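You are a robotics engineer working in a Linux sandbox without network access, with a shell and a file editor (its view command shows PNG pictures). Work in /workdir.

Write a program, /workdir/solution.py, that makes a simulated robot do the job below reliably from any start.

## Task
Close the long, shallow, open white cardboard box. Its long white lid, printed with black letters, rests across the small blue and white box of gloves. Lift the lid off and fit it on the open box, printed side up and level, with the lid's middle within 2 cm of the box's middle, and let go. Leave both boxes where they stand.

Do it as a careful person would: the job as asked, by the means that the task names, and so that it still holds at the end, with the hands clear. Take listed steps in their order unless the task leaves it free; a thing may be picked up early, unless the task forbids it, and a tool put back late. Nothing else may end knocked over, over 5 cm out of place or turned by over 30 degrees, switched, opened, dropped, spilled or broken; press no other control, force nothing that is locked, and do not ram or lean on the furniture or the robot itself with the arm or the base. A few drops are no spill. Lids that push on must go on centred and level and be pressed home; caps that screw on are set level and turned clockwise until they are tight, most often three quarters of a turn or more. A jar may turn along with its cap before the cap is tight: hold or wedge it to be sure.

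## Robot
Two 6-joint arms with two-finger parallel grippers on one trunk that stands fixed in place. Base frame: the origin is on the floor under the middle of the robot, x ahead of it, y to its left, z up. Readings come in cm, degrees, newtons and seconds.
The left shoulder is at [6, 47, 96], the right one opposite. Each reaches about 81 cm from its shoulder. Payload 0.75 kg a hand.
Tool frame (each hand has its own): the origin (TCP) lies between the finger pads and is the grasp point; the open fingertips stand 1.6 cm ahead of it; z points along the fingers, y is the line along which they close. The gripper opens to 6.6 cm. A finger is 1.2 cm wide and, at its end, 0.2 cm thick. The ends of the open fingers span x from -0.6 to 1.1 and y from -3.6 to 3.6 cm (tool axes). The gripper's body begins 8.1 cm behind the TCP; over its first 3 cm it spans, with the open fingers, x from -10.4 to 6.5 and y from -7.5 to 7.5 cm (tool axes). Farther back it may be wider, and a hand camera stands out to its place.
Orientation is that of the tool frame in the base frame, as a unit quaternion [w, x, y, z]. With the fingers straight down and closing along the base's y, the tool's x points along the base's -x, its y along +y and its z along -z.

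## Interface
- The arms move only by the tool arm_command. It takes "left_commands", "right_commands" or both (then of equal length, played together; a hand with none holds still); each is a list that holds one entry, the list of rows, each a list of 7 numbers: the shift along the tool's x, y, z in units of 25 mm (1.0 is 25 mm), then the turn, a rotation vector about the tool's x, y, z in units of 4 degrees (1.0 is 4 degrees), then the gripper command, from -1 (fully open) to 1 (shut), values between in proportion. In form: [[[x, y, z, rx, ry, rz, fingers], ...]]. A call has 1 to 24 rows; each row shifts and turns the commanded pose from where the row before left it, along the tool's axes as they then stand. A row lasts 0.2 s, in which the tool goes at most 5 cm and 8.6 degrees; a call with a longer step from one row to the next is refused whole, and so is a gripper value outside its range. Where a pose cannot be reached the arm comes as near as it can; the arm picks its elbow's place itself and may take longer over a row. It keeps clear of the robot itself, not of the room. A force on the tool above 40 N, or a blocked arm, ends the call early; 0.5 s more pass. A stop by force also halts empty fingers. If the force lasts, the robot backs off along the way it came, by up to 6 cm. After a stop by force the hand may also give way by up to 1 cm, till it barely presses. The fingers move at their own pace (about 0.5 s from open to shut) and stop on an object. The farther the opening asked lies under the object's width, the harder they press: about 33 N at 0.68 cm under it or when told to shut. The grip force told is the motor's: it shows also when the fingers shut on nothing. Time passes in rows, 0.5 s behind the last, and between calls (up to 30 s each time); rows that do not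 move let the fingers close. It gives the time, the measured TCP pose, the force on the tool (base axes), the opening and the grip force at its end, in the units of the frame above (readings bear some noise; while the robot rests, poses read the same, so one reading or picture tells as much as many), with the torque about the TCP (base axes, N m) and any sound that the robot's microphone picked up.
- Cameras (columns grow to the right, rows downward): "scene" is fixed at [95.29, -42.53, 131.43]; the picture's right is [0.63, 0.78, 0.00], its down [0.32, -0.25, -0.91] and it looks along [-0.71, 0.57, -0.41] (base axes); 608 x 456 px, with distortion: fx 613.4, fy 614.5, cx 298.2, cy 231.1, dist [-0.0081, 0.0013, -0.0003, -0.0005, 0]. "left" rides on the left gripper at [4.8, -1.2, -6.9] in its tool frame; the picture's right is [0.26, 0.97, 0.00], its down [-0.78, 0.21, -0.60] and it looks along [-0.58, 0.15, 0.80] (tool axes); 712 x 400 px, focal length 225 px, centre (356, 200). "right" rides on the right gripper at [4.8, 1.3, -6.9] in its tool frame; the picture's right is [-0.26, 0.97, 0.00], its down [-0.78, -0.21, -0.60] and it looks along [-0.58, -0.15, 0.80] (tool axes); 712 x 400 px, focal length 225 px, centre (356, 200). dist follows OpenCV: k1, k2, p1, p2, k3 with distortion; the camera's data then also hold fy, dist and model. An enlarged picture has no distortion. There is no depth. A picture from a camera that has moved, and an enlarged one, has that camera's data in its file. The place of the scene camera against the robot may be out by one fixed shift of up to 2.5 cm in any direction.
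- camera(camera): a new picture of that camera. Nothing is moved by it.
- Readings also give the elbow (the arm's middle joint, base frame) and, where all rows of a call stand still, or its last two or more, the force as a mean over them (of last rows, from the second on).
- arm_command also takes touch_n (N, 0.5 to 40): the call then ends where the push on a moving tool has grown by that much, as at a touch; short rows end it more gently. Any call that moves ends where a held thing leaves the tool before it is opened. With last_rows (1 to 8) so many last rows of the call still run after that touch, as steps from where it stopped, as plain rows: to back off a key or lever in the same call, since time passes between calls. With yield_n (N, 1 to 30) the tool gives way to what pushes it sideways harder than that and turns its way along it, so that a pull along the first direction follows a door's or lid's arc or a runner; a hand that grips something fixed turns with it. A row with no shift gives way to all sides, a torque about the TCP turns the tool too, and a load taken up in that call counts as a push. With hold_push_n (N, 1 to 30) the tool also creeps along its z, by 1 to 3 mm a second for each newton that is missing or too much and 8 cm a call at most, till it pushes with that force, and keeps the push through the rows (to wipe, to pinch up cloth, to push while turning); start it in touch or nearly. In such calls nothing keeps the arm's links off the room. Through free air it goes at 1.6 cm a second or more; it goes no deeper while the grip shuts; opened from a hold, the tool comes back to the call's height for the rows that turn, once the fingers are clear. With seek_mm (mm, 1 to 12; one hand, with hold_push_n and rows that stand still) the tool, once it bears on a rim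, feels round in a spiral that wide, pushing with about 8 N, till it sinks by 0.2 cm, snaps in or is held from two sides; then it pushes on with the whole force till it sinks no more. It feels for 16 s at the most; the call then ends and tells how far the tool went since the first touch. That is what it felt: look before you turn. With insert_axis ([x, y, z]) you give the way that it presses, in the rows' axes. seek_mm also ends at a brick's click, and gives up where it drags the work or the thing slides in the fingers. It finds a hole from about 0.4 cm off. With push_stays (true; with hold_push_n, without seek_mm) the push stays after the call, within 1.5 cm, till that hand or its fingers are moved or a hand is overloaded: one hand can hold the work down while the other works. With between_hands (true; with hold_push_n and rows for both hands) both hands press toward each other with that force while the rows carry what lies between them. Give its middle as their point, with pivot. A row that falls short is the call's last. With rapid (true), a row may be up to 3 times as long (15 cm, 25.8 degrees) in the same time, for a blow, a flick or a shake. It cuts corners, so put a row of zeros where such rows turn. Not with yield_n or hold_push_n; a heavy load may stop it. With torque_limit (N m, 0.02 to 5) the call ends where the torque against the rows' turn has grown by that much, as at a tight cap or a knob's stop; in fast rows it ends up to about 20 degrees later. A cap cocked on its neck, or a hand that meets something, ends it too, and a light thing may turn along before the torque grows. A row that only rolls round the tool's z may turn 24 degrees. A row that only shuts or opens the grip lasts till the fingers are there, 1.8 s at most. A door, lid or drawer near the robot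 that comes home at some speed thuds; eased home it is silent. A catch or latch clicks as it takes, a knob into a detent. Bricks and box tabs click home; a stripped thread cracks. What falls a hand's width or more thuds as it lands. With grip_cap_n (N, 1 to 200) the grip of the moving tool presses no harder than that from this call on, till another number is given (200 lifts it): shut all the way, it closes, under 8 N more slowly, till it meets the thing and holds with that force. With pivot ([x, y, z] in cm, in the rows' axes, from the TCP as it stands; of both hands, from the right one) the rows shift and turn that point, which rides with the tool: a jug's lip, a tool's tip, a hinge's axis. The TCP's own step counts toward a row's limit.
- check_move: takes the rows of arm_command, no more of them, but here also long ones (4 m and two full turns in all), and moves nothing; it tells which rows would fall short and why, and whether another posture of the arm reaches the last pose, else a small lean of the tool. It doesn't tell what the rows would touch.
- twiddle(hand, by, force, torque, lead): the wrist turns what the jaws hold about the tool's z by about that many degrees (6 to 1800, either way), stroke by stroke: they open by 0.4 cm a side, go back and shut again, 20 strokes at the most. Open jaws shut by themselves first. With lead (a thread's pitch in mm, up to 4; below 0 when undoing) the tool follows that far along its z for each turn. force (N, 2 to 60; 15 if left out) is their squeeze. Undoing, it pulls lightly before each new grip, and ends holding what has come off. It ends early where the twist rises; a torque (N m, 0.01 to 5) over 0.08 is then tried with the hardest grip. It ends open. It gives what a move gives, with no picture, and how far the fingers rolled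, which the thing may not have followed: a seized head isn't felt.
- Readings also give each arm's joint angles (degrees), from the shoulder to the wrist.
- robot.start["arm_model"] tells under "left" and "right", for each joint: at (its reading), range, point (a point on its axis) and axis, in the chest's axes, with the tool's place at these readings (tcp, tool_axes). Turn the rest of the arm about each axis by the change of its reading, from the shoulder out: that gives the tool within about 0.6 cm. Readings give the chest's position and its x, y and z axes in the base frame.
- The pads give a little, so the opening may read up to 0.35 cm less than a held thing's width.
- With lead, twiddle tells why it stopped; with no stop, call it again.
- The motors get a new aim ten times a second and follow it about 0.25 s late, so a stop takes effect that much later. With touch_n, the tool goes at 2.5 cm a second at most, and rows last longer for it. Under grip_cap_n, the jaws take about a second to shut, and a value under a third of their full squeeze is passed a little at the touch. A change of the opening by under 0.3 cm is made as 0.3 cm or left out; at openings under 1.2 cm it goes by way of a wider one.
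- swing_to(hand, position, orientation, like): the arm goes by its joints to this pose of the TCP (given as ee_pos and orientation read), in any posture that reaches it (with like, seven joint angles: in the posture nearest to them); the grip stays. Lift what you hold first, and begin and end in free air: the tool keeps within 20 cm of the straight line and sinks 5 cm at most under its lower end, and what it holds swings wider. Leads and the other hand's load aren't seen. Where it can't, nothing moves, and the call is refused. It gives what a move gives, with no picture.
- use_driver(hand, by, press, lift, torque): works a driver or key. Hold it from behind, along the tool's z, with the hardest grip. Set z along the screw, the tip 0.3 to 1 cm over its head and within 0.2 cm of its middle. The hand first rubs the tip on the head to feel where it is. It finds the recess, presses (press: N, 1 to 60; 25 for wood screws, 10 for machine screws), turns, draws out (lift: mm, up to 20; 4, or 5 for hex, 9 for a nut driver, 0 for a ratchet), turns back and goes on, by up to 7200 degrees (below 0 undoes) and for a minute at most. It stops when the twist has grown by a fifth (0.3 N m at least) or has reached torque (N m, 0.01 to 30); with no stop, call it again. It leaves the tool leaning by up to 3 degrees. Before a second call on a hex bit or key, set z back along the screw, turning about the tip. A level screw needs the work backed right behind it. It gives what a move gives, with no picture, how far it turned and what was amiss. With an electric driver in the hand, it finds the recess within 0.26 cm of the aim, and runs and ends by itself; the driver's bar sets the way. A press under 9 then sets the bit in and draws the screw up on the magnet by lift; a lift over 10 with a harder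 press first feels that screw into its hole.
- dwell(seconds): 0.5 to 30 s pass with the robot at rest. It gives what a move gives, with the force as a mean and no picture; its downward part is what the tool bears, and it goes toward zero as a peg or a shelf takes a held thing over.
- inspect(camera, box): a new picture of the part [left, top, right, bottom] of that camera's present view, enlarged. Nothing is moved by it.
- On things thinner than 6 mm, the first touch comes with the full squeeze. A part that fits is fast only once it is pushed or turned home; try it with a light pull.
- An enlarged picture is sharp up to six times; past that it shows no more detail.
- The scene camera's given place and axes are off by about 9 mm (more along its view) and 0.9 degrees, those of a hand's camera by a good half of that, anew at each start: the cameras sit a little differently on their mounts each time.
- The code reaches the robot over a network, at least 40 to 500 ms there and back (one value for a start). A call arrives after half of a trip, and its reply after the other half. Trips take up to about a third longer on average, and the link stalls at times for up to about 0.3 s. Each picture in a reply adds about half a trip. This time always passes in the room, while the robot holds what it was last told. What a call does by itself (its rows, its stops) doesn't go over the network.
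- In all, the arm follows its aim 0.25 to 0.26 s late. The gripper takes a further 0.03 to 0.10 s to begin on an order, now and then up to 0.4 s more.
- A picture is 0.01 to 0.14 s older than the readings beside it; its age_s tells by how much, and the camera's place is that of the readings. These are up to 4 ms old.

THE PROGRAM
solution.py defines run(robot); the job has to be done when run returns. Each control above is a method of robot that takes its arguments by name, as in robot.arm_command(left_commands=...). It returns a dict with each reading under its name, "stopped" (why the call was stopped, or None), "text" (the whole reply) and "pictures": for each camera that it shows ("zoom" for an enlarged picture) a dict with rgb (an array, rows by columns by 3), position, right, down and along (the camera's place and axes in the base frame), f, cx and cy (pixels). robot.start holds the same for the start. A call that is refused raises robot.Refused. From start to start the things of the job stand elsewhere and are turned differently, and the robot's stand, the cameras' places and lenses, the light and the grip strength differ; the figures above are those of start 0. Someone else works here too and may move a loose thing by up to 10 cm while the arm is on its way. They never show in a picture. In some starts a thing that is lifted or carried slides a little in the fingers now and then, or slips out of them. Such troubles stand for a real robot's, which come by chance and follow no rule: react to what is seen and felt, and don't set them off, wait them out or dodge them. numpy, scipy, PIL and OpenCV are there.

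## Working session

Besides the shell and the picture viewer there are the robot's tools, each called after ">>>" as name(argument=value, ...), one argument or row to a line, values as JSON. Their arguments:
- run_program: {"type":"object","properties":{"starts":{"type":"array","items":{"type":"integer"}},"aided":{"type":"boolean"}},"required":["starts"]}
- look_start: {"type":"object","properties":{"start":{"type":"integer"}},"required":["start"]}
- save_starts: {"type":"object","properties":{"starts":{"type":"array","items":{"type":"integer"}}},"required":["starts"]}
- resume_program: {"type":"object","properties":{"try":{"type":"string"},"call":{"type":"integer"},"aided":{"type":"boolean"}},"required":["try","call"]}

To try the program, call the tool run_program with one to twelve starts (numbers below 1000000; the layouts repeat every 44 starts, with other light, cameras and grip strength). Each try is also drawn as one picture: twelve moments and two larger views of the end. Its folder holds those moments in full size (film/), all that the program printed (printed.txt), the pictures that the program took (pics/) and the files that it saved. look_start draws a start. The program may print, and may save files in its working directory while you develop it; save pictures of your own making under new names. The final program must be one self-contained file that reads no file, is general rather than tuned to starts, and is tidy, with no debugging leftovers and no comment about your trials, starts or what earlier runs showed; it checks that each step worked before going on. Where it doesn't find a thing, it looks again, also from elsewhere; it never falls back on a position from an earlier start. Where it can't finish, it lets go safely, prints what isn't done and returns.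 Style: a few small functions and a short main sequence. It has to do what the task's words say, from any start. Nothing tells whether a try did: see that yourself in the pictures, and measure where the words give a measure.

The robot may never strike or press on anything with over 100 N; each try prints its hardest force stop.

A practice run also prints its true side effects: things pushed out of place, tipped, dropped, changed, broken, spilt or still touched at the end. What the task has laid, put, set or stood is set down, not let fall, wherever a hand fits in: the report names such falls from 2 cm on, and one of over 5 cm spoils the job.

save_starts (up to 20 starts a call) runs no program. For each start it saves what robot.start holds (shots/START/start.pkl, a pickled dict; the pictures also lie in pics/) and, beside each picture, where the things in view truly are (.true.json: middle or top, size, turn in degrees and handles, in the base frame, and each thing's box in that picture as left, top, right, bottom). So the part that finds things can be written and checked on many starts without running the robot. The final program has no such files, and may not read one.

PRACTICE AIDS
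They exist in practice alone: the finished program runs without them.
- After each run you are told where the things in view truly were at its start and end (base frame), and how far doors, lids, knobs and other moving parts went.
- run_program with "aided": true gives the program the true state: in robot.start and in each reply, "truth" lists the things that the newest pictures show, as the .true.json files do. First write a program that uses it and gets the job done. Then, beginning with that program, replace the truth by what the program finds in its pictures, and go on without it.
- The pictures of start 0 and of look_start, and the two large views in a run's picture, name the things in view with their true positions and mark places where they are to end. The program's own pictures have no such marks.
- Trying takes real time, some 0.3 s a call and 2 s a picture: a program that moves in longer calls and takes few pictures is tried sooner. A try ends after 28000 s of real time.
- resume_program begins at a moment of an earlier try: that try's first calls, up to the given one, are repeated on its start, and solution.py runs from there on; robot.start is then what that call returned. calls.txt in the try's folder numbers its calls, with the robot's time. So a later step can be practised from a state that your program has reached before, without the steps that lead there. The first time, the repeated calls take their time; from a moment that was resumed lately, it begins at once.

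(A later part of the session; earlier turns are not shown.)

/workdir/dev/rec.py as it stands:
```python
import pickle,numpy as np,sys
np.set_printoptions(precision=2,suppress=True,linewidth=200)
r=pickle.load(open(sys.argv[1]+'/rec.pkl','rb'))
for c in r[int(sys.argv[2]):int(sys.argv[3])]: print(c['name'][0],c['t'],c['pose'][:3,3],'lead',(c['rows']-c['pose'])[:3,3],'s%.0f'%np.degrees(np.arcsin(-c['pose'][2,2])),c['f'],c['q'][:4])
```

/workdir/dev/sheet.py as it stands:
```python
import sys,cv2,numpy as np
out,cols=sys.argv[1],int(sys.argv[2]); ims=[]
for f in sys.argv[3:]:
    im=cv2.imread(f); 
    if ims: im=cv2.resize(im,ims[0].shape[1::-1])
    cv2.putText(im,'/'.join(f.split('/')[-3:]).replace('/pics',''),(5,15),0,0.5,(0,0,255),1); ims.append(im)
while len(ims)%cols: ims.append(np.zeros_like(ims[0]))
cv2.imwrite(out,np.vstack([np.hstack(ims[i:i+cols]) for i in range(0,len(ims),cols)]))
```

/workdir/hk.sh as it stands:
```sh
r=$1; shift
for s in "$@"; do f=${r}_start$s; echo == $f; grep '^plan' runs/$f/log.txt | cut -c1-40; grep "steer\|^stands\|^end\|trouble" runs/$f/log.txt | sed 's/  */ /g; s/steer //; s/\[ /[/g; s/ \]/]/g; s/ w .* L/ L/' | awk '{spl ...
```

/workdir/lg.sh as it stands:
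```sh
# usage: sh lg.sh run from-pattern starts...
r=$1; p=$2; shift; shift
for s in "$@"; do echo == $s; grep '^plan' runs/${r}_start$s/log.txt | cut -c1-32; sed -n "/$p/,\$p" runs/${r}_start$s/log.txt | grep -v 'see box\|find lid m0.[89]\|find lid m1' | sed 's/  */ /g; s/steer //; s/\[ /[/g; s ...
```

```bash
cd /workdir && sh lg.sh 060 '^plan left' 79 | grep -v "find box\|find lid" | head -32; for s in 81 86; do echo == $s; grep -B5 -A4 "^trouble" runs/060_start$s/log.txt | sed 's/  */ /g' | cut -c1-190; done
```

```text
== 79
plan right ((0, 45, 1), -35) [ 4
plan left ((0, 60, 1), 0) [41.16
plan left ((0, 60, 1), 0) [41.16 -8.22 98.86] ypr -33.7 -0.0 -0.0 [33.91 20.08 91.74] ypr -41.7 -0.0 -0.0
13 fingers m0.96 [0.14 -0.06 0.08] ypr -0.0 -0.1 -0.1
16 near m0.85 v0.00 off [0.06 -0.08 0.19] ypr 1.1 0.4 -0.9
17 near m0.84 v0.00 off [0.34 0.5 0.12] ypr -0.0 -0.1 0.4
18 near m0.86 v0.00 off [0.21 0.44 -0.08] ypr -0.7 -0.3 0.2
19 near m0.86 v0.00 off [-0.04 -0.08 0.02] ypr 0.1 0.4 -0.2
pinched 92.8 [27.65 1.96 98.3] s5 w 3.13 30.3 L[40.1 -9.0 98.3] y-33 t1 z[96.6 100.1] B[35.4 19.3] y137.0
lifted 106.7 [27.41 1.77 101.34] s5 w 2.99 27.2 L[39.8 -9.1 101.3] y-32 t3 z[99.1 103.4] B[35.4 19.3] y137.0
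 far [-3.63 -7.09 3.11] near [-3.35 -6.78 7.54] -0.5 7.1 -6.7 gap 6.75 w 2.71 bite 4.4 L[28.3 16.7 100.2] y-44 t10 z[95.7 104.8] B[35.4 19.3] y137.0
 far [-1.39 -3.05 4.99] near [-1.37 -3.38 6.] 0.5 1.6 -0.5 gap 2.91 w 2.62 bite 4.4 L[32.2 17.9 100.5] y-43 t1 z[98.4 102.6] B[35.4 19.3] y137.0
 far [-0.65 -3.42 7.57] near [-0.62 -3.37 6.14] -0.1 -2.3 -0.4 gap 0.37 w 2.62 bite 4.4 L[32.5 17.4 101.8] y-43 t2 z[99.3 104.2] B[35.4 19.3] y137.0
 far [0.9 -1.35 4.95] near [0.93 -2.53 5.94] 1.9 1.6 6.6 gap 0.23 w 2.6 bite 4.5 L[34.6 17.1 100.3] y-41 t7 z[97.4 103.2] B[35.4 19.3] y137.0
stands match=0.69 in_view=0.2
 far [0.95 -1. 3.38] near [1.14 -2.48 6.67] 2.4 5.3 7.3 gap 0.69 w 2.6 bite 4.5 L[34.9 17.1 99.9] y-41 t9 z[95.8 104.0] B[35.4 19.3] y137.0
 far [0.98 -1.14 1.23] near [1.22 -2.25 5.2] 1.8 6.4 7.0 gap 0.34 w 2.6 bite 4.5 L[34.9 17.1 98.1] y-42 t9 z[93.7 102.5] B[35.5 19.4] y136.0
 far [0.48 -0.61 0.35] near [0.69 -1.6 4.06] 1.6 6.0 7.0 gap 0.17 w 2.6 bite 4.5 L[35.0 17.9 97.1] y-42 t9 z[92.8 101.4] B[35.7 19.6] y135.0
 far [0.17 0.16 0.97] near [0.25 -0.8 3.02] 1.5 3.3 5.9 gap 2.42 w 2.6 bite 4.5 L[35.2 18.7 96.9] y-42 t7 z[93.6 100.2] B[35.9 19.8] y134.0
 far [-0.44 1.32 -0.66] near [-0.2 -0.21 3.15] 2.5 6.1 0.4 gap 1.65 w 2.62 bite 4.6 L[35.6 19.8 96.1] y-41 t6 z[92.5 99.7] B[35.7 20.7] y136.0
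 far [0.08 -0.77 -0.4] near [0.27 0.12 3.19] -1.4 5.8 6.0 gap 0.44 w 2.62 bite 4.5 L[35.2 18.7 96.3] y-45 t8 z[92.2 100.4] B[35.6 19.9] y132.0
 far [-0.83 -2.07 -0.33] near [-0.59 -0.05 3.28] -3.2 5.8 6.7 gap 0.27 w 2.62 bite 4.5 L[34.0 18.8 96.4] y-47 t9 z[92.2 100.5] B[34.5 20.0] y130.0
 far [-0.29 -2.14 3.23] near [-0.19 -1.1 5.7] -1.7 4.0 7.8 gap 1.66 w 2.62 bite 4.5 L[33.9 18.1 99.4] y-45 t9 z[95.6 103.1] B[34.6 19.2] y131.0
 far [-0.63 -3.09 7.33] near [-0.61 -3.73 6.29] 1.0 -1.7 1.5 gap 0.82 w 2.6 bite 4.5 L[32.5 17.4 101.8] y-42 t2 z[99.4 104.1] B[33.0 17.8] y135.0
set back 154.8 [28.8 4.2 98.04] s5 w 2.74 30.8 L[41.8 -4.1 97.6] y-25 t10 z[94.2 101.0] B[38.4 2.8] y152.0
trouble text=the box is not where it was
trouble text=the box is nowhere to be seen
trouble text=the box is nowhere to be seen
trouble text=the box is nowhere to be seen
trouble text=the box is nowhere to be seen
trouble text=the box is nowhere to be seen
== 81
28 find lid m0.70 sat0.02 [45.99 17.7 96.11] ypr 24.3 2.2 -4.0 off [-0.16 -0.33 -0.56]
28 near m0.72 v0.00 off [-0.21 -0.22 -0.52] ypr 0.2 0.0 -0.3
before 119.3 [31.26 10.64 95.67] s41 w 6.6 0.0 L[46.8 16.1 93.4] y20 t5 z[90.2 96.6] B[46.5 15.9] y-160.0
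touch 120.9 [31.1 10.58 95.55] s41 w 6.6 0.0 L[46.8 16.1 93.4] y20 t5 z[90.2 96.6] B[46.5 15.9] y-160.0
closed 123.6 [30.9 10.66 95.9 ] s40 w 4.47 6.6 L[47.0 16.2 93.3] y20 t5 z[90.2 96.4] B[46.9 16.1] y-160.0
trouble text=stopped in row 18 (right hand): the held thing left the tool; the commanded pose is now the measured one
29 find lid m0.65 sat0.00 [47.09 18.88 95.82] ypr 23.8 0.6 7.2 off [ 0.79 1.34 -0.02]
30 find lid m0.98 sat0.00 [47.59 17.49 92.98] ypr 24.0 0.2 0.3 off [ 0.97 -0.41 -2.98]
end [-0.11 0.24 0.38] ypr 2.3 0.2 0.3 L[47.0 15.9 91.9] y21 t0 z[90.2 93.5] B[46.9 15.9] y-159.0
== 86
29 find lid m0.87 sat0.01 [48.67 8.26 94.22] ypr 16.8 5.8 -3.0 off [0. 0.6 0.17]
29 near m0.53 v0.00 off [ 0.4 1.56 -0.01] ypr -1.5 0.9 -0.6
before 143.0 [33.19 4.37 94.7 ] s45 w 6.55 0.4 L[48.9 9.3 93.4] y17 t5 z[90.2 96.6] B[48.5 9.1] y-163.0
touch 144.8 [33.28 4.12 94.45] s44 w 6.58 0.7 L[48.9 9.2 93.4] y17 t5 z[90.2 96.6] B[48.6 9.1] y-163.0
closed 147.7 [33.25 4.04 94.57] s44 w 4.48 5.9 L[49.4 9.3 93.0] y17 t4 z[90.2 95.7] B[49.3 9.3] y-163.0
trouble text=stopped in row 10 (right hand): the held thing left the tool; the commanded pose is now the measured one
30 find lid m0.78 sat0.00 [50. 10.95 93.77] ypr 17.8 -0.2 3.7 off [ 1.73 0.12 -2.23]
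31 find lid m0.98 sat0.00 [50.23 10.6 92.67] ypr 17.5 0.3 0.3 off [ 1.93 -0.31 -3.17]
end [0.56 0.19 0.41] ypr 1.7 0.3 0.3 L[49.6 9.2 91.9] y17 t0 z[90.2 93.5] B[49.4 9.3] y-163.0
```

View /workdir/runs/060_start79/film.png

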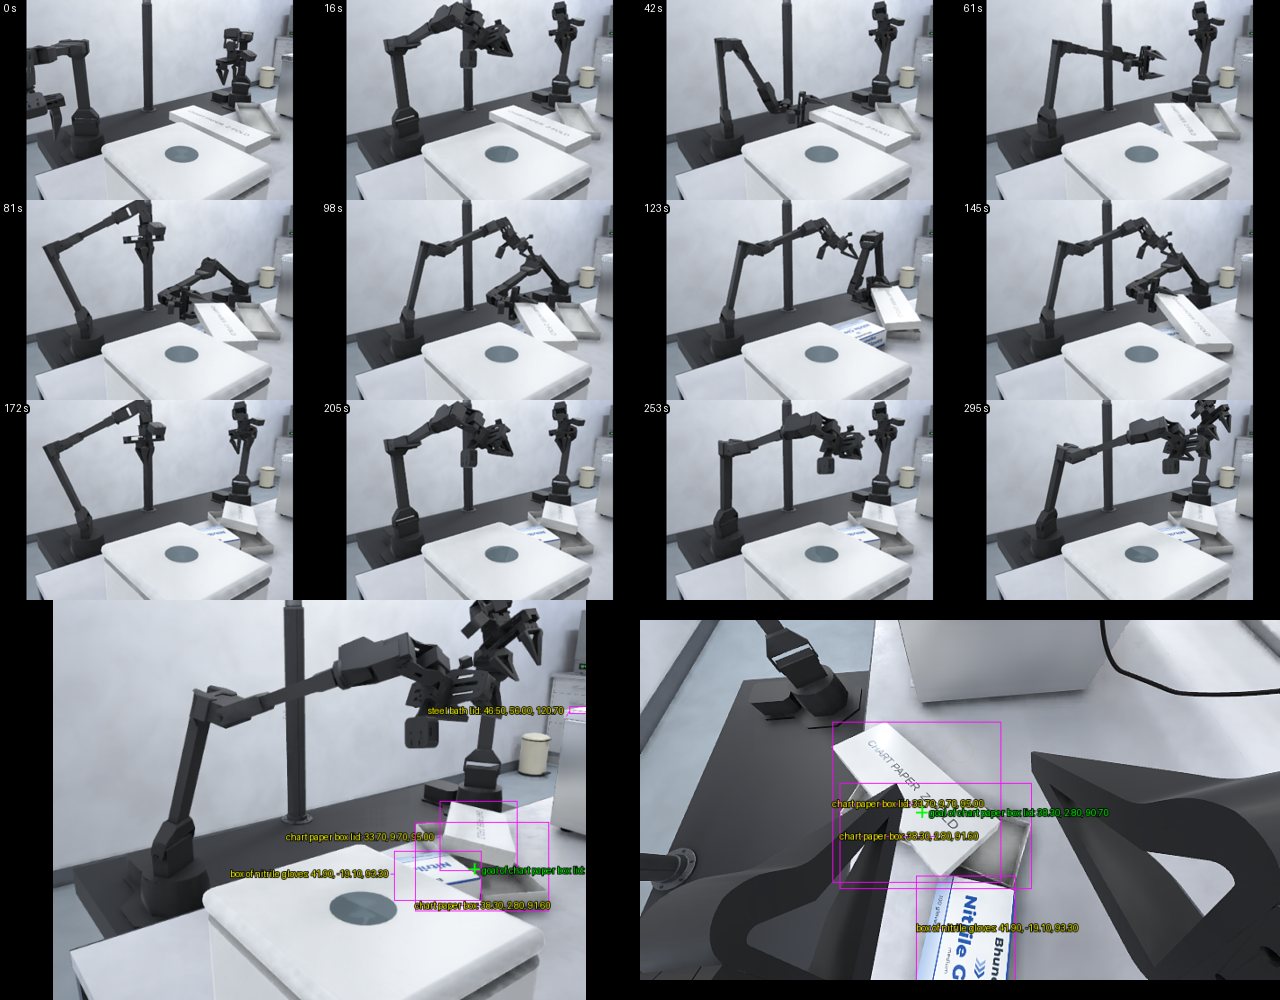

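```bash
cd /workdir && grep -n "find lid" runs/060_start79/log.txt | sed -n 8,30p | cut -c1-24 | tr '\n' ';'; python3 dev/sheet.py /tmp/s.png 2 runs/060_start79/d19_near.jpg runs/060_start79/d26_lid.jpg runs/060_start79/d31_lid.jpg runs/060_start79/d34_lid.jpg runs/060_start79/d35_lid.jpg runs/060_start79/d36_lid.jpg; python3 dev/rec.py runs/060_start79 38 68;  sh lg.sh 060 lifted 167 211 255 | grep -v "tilt\|find"| cut -c1-150
```

```text
35:25 find lid m0.13 sat;36:26 find lid m0.99 sat;38:27 find lid m0.99 sat;40:28 find lid m0.97 sat;42:29 find lid m0.98 sat;45:30 find lid m0.94 sat;47:31 find lid m0.96 sat;49:32 find lid m0.94 sat;51:33 find lid m0.95 sat;53:34 find lid m0.98 sat;55:35 find lid m0.95 sat;57:36 find lid m0.95 sat;59:37 find lid m0.93 sat;61:38 find lid m0.92 sat;l 84.0 [26.41  1.6  98.26] lead [0.19 0.13 2.4 ] s6 [-0.2, -29.2, -5.4] [86.6, 51.4, 0.0, 57.7]
l 85.2 [26.62  1.48 97.92] lead [ 0.1  -0.23  0.66] s6 [-1.3, 19.8, 2.5] [86.4, 51.9, 0.0, 57.3]
l 86.4 [26.49  1.33 98.16] lead [-0.07 -0.07  2.63] s6 [-0.7, 4.7, -7.2] [86.6, 51.6, 0.0, 57.2]
l 88.1 [26.93  1.51 98.18] lead [0.24 0.3  2.39] s6 [0.7, -27.9, -4.9] [86.1, 51.5, 0.0, 57.2]
l 89.3 [27.02  1.77 98.11] lead [0.27 0.21 2.47] s6 [-0.6, -29.3, -4.3] [86.1, 50.9, 0.0, 59.0]
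l 91.0 [27.56  1.97 98.15] lead [0.17 0.18 2.43] s5 [0.5, -25.0, -5.4] [85.6, 50.3, 0.0, 60.4]
l 92.8 [27.65  1.96 98.3 ] lead [0.08 0.19 2.28] s5 [0.7, -19.1, 0.3] [85.5, 50.2, 0.0, 60.5]
r 97.9 [ 20.88   5.95 118.  ] lead [-0.13 -0.09  0.6 ] s47 [-0.7, -5.5, -2.7] [82.4, 18.0, 0.0, 52.8]
r 101.2 [ 21.57   5.95 117.67] lead [-0.13 -0.78  2.33] s43 [3.2, 22.6, 10.2] [83.6, 17.1, 0.0, 56.8]
r 102.4 [ 21.77   6.11 118.56] lead [-0.13 -0.72  2.52] s41 [-0.2, -2.2, -5.9] [83.8, 17.1, 0.0, 55.9]
l 105.5 [ 27.49   1.7  100.91] lead [-0.15  0.22  3.  ] s5 [1.6, 2.1, -7.4] [85.8, 48.5, 0.0, 58.8]
l 106.7 [ 27.41   1.77 101.34] lead [-0.12  0.3   2.88] s5 [1.0, -2.1, -8.0] [85.8, 48.2, 0.0, 58.5]
l 110.6 [ 18.38  29.92 102.21] lead [-0.05  0.42  0.53] s2 [-0.7, -13.0, -6.8] [105.6, -1.6, 0.0, 141.8]
l 114.5 [ 21.87  31.12 101.27] lead [0.29 0.04 0.05] s-8 [-2.5, -3.3, 5.7] [96.9, 6.2, 0.0, 147.0]
l 116.4 [ 22.34  30.68 101.53] lead [-0.02 -0.28  0.15] s-10 [0.5, 10.7, 2.3] [95.4, 7.7, 0.0, 146.4]
l 119.0 [ 23.93  29.98 101.5 ] lead [ 0.02 -0.19  0.14] s-15 [-0.2, 9.5, 4.9] [90.6, 11.9, 0.0, 145.3]
l 121.3 [ 24.26  29.8  102.09] lead [ 0.06 -0.2   0.58] s-13 [-1.7, 2.1, -10.2] [90.1, 9.5, 0.0, 145.0]
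l 123.3 [ 24.47  29.95 100.57] lead [-0.05  0.07 -0.04] s-13 [-1.8, -5.2, 6.5] [89.9, 12.3, 0.0, 145.9]
l 125.3 [24.5  30.7  99.52] lead [-0.12  0.1  -0.06] s-13 [-2.2, -6.7, 6.2] [89.8, 14.4, 0.0, 147.4]
l 128.1 [24.65 31.64 98.55] lead [ 0.08  0.7  -0.64] s-14 [-7.6, -11.8, 22.1] [89.2, 16.8, 0.0, 149.0]
l 130.7 [24.98 32.52 98.3 ] lead [-0.21  0.44  0.12] s-6 [-0.3, -11.3, -8.6] [89.1, 10.2, 0.0, 149.8]
l 133.4 [25.42 32.17 98.54] lead [ 0.09  0.34 -0.23] s-11 [-5.2, -6.9, 12.1] [88.4, 13.2, 0.0, 151.9]
l 135.5 [24.64 32.5  98.66] lead [-0.14  0.31  0.26] s-11 [3.9, -10.5, -9.6] [91.0, 12.6, 0.0, 154.0]
l 137.7 [ 24.21  31.54 101.11] lead [-0.13 -0.26  0.69] s-13 [0.2, 4.2, -12.5] [91.5, 8.5, 0.0, 151.1]
l 140.4 [ 22.09  30.32 101.73] lead [-0.09 -0.03  0.62] s-10 [2.8, 2.5, -12.1] [96.0, 7.2, 0.0, 145.7]
l 145.0 [ 27.47   1.8  102.08] lead [-0.   -0.18  0.38] s4 [-3.5, 24.4, 0.9] [85.8, 47.5, 0.0, 58.6]
l 149.7 [ 27.53   1.85 103.86] lead [-0.09  0.27  2.98] s5 [0.4, 3.3, -8.6] [85.7, 46.1, 0.0, 57.1]
l 151.0 [ 28.64   4.05 101.8 ] lead [0.22 0.36 1.83] s4 [1.1, -26.2, -3.3] [84.2, 43.6, 0.0, 67.0]
l 153.2 [28.8   4.4  98.41] lead [ 0.13 -0.17 -0.35] s5 [-1.0, -6.5, 8.1] [84.1, 45.2, 0.0, 70.0]
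l 154.8 [28.8   4.2  98.04] lead [ 0.01 -0.25 -0.33] s5 [-3.5, 21.6, 7.0] [84.1, 45.7, 0.0, 69.4]
== 167
plan right ((0, 45, 1), -35) [ 4
plan left ((0, 60, 1), 0) [41.22
lifted 125.5 [27.64 1.35 101.55] s3 w 3.16 32.9 L[41.0 -9.0 103.2] y-33 t5 z[99.8 106.6] B[35.4 19.3] y137.0
 far [-2.23 -5.16 7.79] near [-2.23 -5.51 7.28] 0.6 -0.8 -2.2 gap 2.60 w 3.09 bite 3.6 L[30.1 17.0 102.4] y-43 t2 z[100.2 104.6] B[35.4 19.3] y137.0
 far [-1.06 -2.88 7.76] near [-1.03 -3.28 6.41] 0.6 -2.2 0.4 gap 0.65 w 3.09 bite 3.5 L[32.4 17.8 102.0] y-43 t2 z[99.6 104.4] B[35.4 19.3] y137.0
 far [0.91 -1.35 5.05] near [0.95 -2.6 6.03] 2.0 1.6 6.3 gap 0.36 w 3.09 bite 3.6 L[34.6 17.0 100.5] y-41 t6 z[97.6 103.3] B[35.4 19.3] y137.0
stands match=0.78 in_view=0.23
 far [1.12 -1.31 2.96] near [1.33 -2.59 6.58] 2.1 5.8 7.0 gap 0.19 w 3.09 bite 3.6 L[34.9 16.8 99.7] y-41 t9 z[95.5 103.9] B[35.4 19.3] y137.0
 far [1. -1.29 1.59] near [1.2 -2.32 5.18] 1.7 5.8 6.6 gap 0.52 w 3.09 bite 3.6 L[34.9 17.0 98.3] y-42 t9 z[94.1 102.4] B[35.4 19.3] y137.0
 far [0.77 -1.01 0.92] near [1.01 -2.23 4.9] 2.0 6.4 7.1 gap 0.38 w 3.09 bite 3.6 L[34.9 17.3 97.8] y-41 t9 z[93.4 102.2] B[35.4 19.3] y137.0
 far [0.47 -0.44 0.66] near [0.67 -1.63 4.26] 1.9 5.8 7.1 gap 0.29 w 3.09 bite 3.6 L[35.0 17.9 97.4] y-41 t9 z[93.1 101.6] B[35.4 19.3] y137.0
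 far [0.06 0.39 0.32] near [0.16 -0.69 2.78] 1.7 3.9 6.1 gap 1.71 w 3.08 bite 3.6 L[35.2 18.9 96.4] y-41 t7 z[92.9 100.0] B[35.6 19.4] y137.0
 far [-0.62 0.99 -2.46] near [-0.28 -0.15 2.34] 1.8 7.7 -0.9 gap 0.40 w 3.09 bite 3.7 L[35.5 19.7 94.8] y-41 t8 z[90.7 98.9] B[35.3 20.0] y138.0
opened -0.4 161.0 [23.51 32.13 99.2] s4 w 6.59 0.1 L[35.9 19.9 94.7] y-40 t10 z[90.1 99.3] B[35.5 20.4] y140.0
end [0.53 0.94 1.71] ypr 3.2 5.1 0.2 L[36.2 19.8 93.4] y-40 t5 z[90.1 96.6] B[35.5 20.4] y140.0
squarest hold=(0, 60, 1) margin=12.48183671338957
34 near m0.55 v0.00 off [1.06 1.33 -0.06] ypr 0.5 -2.3 0.2
before 197.1 [24.84 30.37 94.38] s21 w 6.59 0.0 L[37.9 19.1 93.3] y-41 t5 z[90.1 96.5] B[37.1 19.7] y139.0
trouble text=stopped in row 5 (left hand): the force on the tool passed its limit at 40 N (the readings are from after the stop); the commanded pose i
end [2.4 1.55 1.82] ypr 2.8 5.3 -0.8 L[37.9 18.9 93.4] y-41 t5 z[90.1 96.6] B[37.3 19.5] y139.0
squarest hold=(0, 45.0, 1) margin=9.444405973315014
37 near m0.73 v0.00 off [-0.07 -0.09 0.43] ypr -1.3 -2.9 -1.1
before 224.5 [24.8 29.69 94.92] s31 w 6.59 0.2 L[38.2 18.7 93.4] y-41 t5 z[90.1 96.6] B[37.6 19.2] y139.0
touch 226.2 [24.91 29.55 94.53] s30 w 6.59 0.0 L[38.3 18.6 93.3] y-41 t5 z[90.1 96.5] B[37.7 19.1] y139.0
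closed 232.4 [24.95 29.53 94.5] s29 w 6.5 7.0 L[38.3 18.6 93.3] y-41 t5 z[90.1 96.5] B[37.8 19.0] y139.0
rock 242.1 [23.88 30.08 93.99] s25 w 4.21 0.0 L[38.2 18.4 91.9] y-41 t0 z[90.2 93.5] B[38.2 18.5] y139.0
away 249.5 [20.25 29.14 96.54] s25 w 6.59 0.0 L[38.2 18.4 91.9] y-41 t0 z[90.2 93.5] B[38.2 18.5] y139.0
end [2.78 1.39 0.31] ypr 2.5 0.1 -0.7 L[38.2 18.4 91.9] y-41 t0 z[90.2 93.5] B[38.2 18.5] y139.0
== 211
plan left ((0, -45, -1), -35) [ 
plan left ((0, 60, 1), 0) [41.09
lifted 120.7 [28.62 1.5 101.16] s4 w 3.25 26.7 L[41.5 -10.0 102.4] y-37 t4 z[99.5 105.2] B[35.4 19.3] y137.0
 far [-2.29 -5.1 9.43] near [-2.22 -5.38 7.19] 0.4 -3.6 0.9 gap 2.86 w 3.25 bite 3.5 L[30.0 17.2 103.2] y-43 t4 z[100.3 106.1] B[35.4 19.3] y137.0
 far [-1.03 -3.12 8.] near [-0.99 -3.35 6.33] 0.4 -2.7 -0.2 gap 0.48 w 3.25 bite 3.5 L[32.4 17.8 102.0] y-43 t3 z[99.5 104.6] B[35.4 19.3] y137.0
 far [0.84 -1.16 5.08] near [0.88 -2.47 6.21] 2.1 1.8 6.0 gap 0.43 w 3.25 bite 3.5 L[34.6 17.3 100.5] y-41 t6 z[97.7 103.4] B[35.4 19.3] y137.0
stands match=0.65 in_view=0.35
 far [1.12 -1.12 3.18] near [1.32 -2.54 6.61] 2.3 5.5 6.9 gap 0.43 w 3.25 bite 3.5 L[35.0 16.9 99.8] y-41 t9 z[95.7 103.8] B[35.4 19.3] y137.0
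 far [0.94 -1.34 1.56] near [1.14 -2.31 5.19] 1.6 5.8 6.7 gap 0.51 w 3.25 bite 3.5 L[34.9 17.1 98.3] y-42 t9 z[94.1 102.4] B[35.4 19.3] y137.0
 far [0.74 -1.07 1.13] near [0.97 -2.18 4.98] 1.8 6.2 6.8 gap 0.22 w 3.25 bite 3.5 L[34.9 17.3 98.0] y-42 t9 z[93.7 102.2] B[35.4 19.3] y137.0
 far [0.52 -0.66 0.26] near [0.74 -1.74 4.07] 1.7 6.1 7.1 gap 0.26 w 3.25 bite 3.5 L[35.0 17.8 97.1] y-42 t9 z[92.8 101.4] B[35.4 19.3] y137.0
 far [-0.21 0.89 -1.35] near [0.03 -0.42 2.58] 2.1 6.3 6.7 gap 0.18 w 3.25 bite 3.6 L[35.5 19.3 95.5] y-41 t9 z[91.2 99.8] B[35.5 19.7] y138.0
 far [-0.62 1.3 -1.77] near [-0.32 -0.18 2.54] 2.4 6.9 0.0 gap 0.62 w 3.25 bite 3.6 L[35.6 19.9 95.3] y-41 t7 z[91.5 99.0] B[35.4 20.1] y139.0
opened -0.3 153.7 [23.39 32.57 99.05] s8 w 6.6 0.0 L[35.7 19.8 94.6] y-41 t9 z[90.1 99.1] B[35.4 20.1] y139.0
end [0.64 0.57 1.73] ypr 2.8 5.1 0.2 L[36.1 19.4 93.4] y-41 t5 z[90.1 96.6] B[35.4 20.0] y139.0
squarest hold=(0, 60, 1) margin=11.966145509423683
36 near m0.65 v0.00 off [0.13 -0.08 0.34] ypr 0.5 -2.1 -0.5
before 185.7 [22.8 29.66 94.51] s22 w 6.6 0.1 L[36.5 19.2 93.3] y-41 t5 z[90.1 96.5] B[35.8 19.8] y139.0
touch 187.2 [22.91 29.61 94.4] s21 w 6.6 0.1 L[36.5 19.1 93.3] y-41 t5 z[90.1 96.5] B[35.8 19.7] y139.0
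closed 193.3 [22.97 29.64 94.39] s20 w 6.58 7.8 L[36.5 19.0 93.3] y-41 t5 z[90.1 96.5] B[35.9 19.6] y139.0
rock 201.9 [22.28 29.96 94.1] s18 w 6.55 6.6 L[35.5 19.2 93.4] y-42 t5 z[90.2 96.5] B[35.4 19.5] y138.0
away 209.9 [18.65 28.37 96.] s18 w 6.6 0.0 L[34.9 19.3 93.4] y-41 t5 z[90.2 96.6] B[34.8 19.5] y139.0
end [-0.07 -0.35 1.75] ypr 2.4 5.1 0.2 L[34.9 19.3 93.4] y-41 t5 z[90.2 96.6] B[34.8 19.5] y139.0
squarest hold=(0, 60, 1) margin=9.267372328104258
39 near m0.75 v0.00 off [0.2 -0.1 0.28] ypr 1.7 -1.5 -0.1
before 226.5 [22.66 28.91 94.47] s21 w 6.6 0.0 L[36.1 18.3 93.3] y-41 t5 z[90.1 96.5] B[35.6 18.9] y139.0
touch 228.0 [22.69 28.9 94.37] s21 w 6.6 0.0 L[36.1 18.3 93.3] y-41 t5 z[90.1 96.5] B[35.6 18.9] y139.0
closed 234.1 [22.74 28.89 94.34] s20 w 6.6 7.8 L[36.1 18.2 93.3] y-41 t5 z[90.1 96.5] B[35.6 18.8] y139.0
rock 242.8 [22.11 29.24 94.1] s18 w 6.55 6.5 L[35.2 18.4 93.4] y-42 t5 z[90.2 96.5] B[35.1 18.6] y138.0
away 250.9 [18.32 27.74 96.03] s18 w 6.6 0.0 L[35.0 18.5 91.9] y-42 t0 z[90.2 93.5] B[35.0 18.6] y138.0
end [0.45 -0.79 0.29] ypr 1.0 0.1 0.1 L[35.0 18.5 91.9] y-42 t0 z[90.2 93.5] B[35.0 18.6] y138.0
== 255
plan right ((0, 45, 1), -35) [ 4
plan left ((0, 60, 1), 0) [41.09
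lifted 104.0 [27.87 1.48 101.42] s4 w 3.17 31.9 L[40.9 -9.4 102.5] y-35 t3 z[99.7 105.2] B[35.4 19.3] y137.0
 far [-2.29 -4.63 9.9] near [-2.18 -5.37 7.26] 1.2 -4.2 -1.0 gap 2.83 w 3.15 bite 3.8 L[30.2 17.4 103.5] y-42 t5 z[100.4 106.7] B[35.4 19.3] y137.0
 far [-1.08 -2.52 8.04] near [-1.03 -3.19 6.34] 1.1 -2.7 -0.1 gap 1.06 w 3.15 bite 3.7 L[32.6 18.1 102.1] y-42 t3 z[99.6 104.7] B[35.4 19.3] y137.0
 far [0.71 -1.32 4.7] near [0.76 -2.6 6.04] 2.0 2.1 6.4 gap 0.18 w 3.13 bite 3.8 L[34.5 17.3 100.3] y-41 t7 z[97.3 103.3] B[35.4 19.3] y137.0
stands match=0.78 in_view=0.22
 far [1.09 -1.14 2.91] near [1.3 -2.47 6.48] 2.1 5.7 7.2 gap 0.18 w 3.13 bite 3.8 L[35.0 17.0 99.6] y-41 t9 z[95.4 103.8] B[35.4 19.3] y137.0
 far [0.9 -1.44 0.91] near [1.16 -2.48 5.12] 1.7 6.7 7.1 gap 0.66 w 3.13 bite 3.9 L[34.8 17.0 97.9] y-42 t10 z[93.5 102.4] B[35.4 19.3] y137.0
 far [0.72 -0.93 1.01] near [0.95 -2.13 4.9] 1.9 6.2 6.7 gap 0.31 w 3.13 bite 3.9 L[34.9 17.4 97.9] y-41 t9 z[93.6 102.2] B[35.4 19.3] y137.0
 far [0.41 -0.41 0.44] near [0.62 -1.67 4.16] 2.0 6.0 7.0 gap 0.09 w 3.13 bite 3.9 L[35.0 18.0 97.2] y-41 t9 z[93.0 101.5] B[35.4 19.3] y137.0
 far [0. 0.47 -0.72] near [0.17 -0.59 2.62] 1.7 5.4 6.5 gap 0.69 w 3.13 bite 3.9 L[35.4 19.0 95.9] y-42 t8 z[91.9 99.9] B[35.6 19.5] y137.0
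 far [-0.67 1.12 -2.52] near [-0.32 -0.16 2.36] 2.1 7.8 0.7 gap 0.46 w 3.13 bite 3.9 L[35.5 19.9 94.9] y-41 t8 z[90.7 99.0] B[35.3 20.1] y139.0
opened -0.4 132.6 [23.64 32.24 99.22] s7 w 6.6 0.0 L[35.7 20.1 94.7] y-40 t9 z[90.1 99.3] B[35.3 20.5] y140.0
end [0.26 0.93 1.67] ypr 2.9 5.1 0.1 L[36.0 20.0 93.3] y-40 t5 z[90.1 96.6] B[35.1 20.7] y140.0
squarest hold=(0, 60, 1) margin=11.753284626756226
33 near m0.56 v0.00 off [1.06 -0.27 -0.16] ypr 1.7 -2.2 0.4
before 164.5 [23.39 29.26 94.43] s21 w 6.6 0.5 L[37.4 18.7 93.3] y-40 t5 z[90.1 96.5] B[36.5 19.5] y140.0
touch 166.0 [23.42 29.31 94.33] s21 w 6.61 0.0 L[37.4 18.7 93.3] y-40 t5 z[90.1 96.5] B[36.5 19.5] y140.0
closed 172.0 [23.44 29.3 94.3] s20 w 6.6 9.6 L[37.4 18.7 93.3] y-40 t5 z[90.1 96.5] B[36.5 19.4] y140.0
rock 180.5 [22.75 29.58 94.03] s18 w 6.6 9.6 L[36.4 18.9 93.4] y-41 t5 z[90.2 96.5] B[36.1 19.3] y139.0
away 188.4 [19. 27.96 95.83] s18 w 6.6 0.1 L[35.7 19.0 93.4] y-39 t5 z[90.2 96.6] B[35.4 19.4] y141.0
end [0.65 -0.02 1.69] ypr 3.9 5.0 0.1 L[35.7 19.0 93.4] y-39 t5 z[90.2 96.6] B[35.4 19.4] y141.0
squarest hold=(0, 60, 1) margin=12.615094697214346
36 near m0.75 v0.00 off [0.02 -0.13 0.22] ypr 0.3 -2.4 -0.2
before 202.1 [22.54 28.53 94.7] s21 w 6.6 0.0 L[36.1 18.7 93.4] y-39 t5 z[90.2 96.6] B[35.9 19.0] y141.0
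touch 203.6 [22.68 28.43 94.35] s21 w 6.6 0.2 L[36.2 18.6 93.3] y-39 t5 z[90.1 96.5] B[36.0 18.9] y141.0
closed 209.7 [22.73 28.43 94.33] s21 w 6.55 9.0 L[36.3 18.6 93.3] y-39 t5 z[90.2 96.5] B[36.1 18.9] y141.0
rock 218.2 [21.93 29.12 93.62] s18 w 4.21 0.2 L[36.6 18.4 91.9] y-40 t0 z[90.2 93.5] B[36.5 18.5] y140.0
away 223.3 [18.59 27.48 95.57] s18 w 6.6 0.0 L[36.6 18.4 91.9] y-40 t0 z[90.2 93.5] B[36.5 18.5] y140.0
end [1.62 0.1 0.21] ypr 3.8 0.0 0.0 L[36.6 18.4 91.9] y-40 t0 z[90.2 93.5] B[36.5 18.5] y140.0
```

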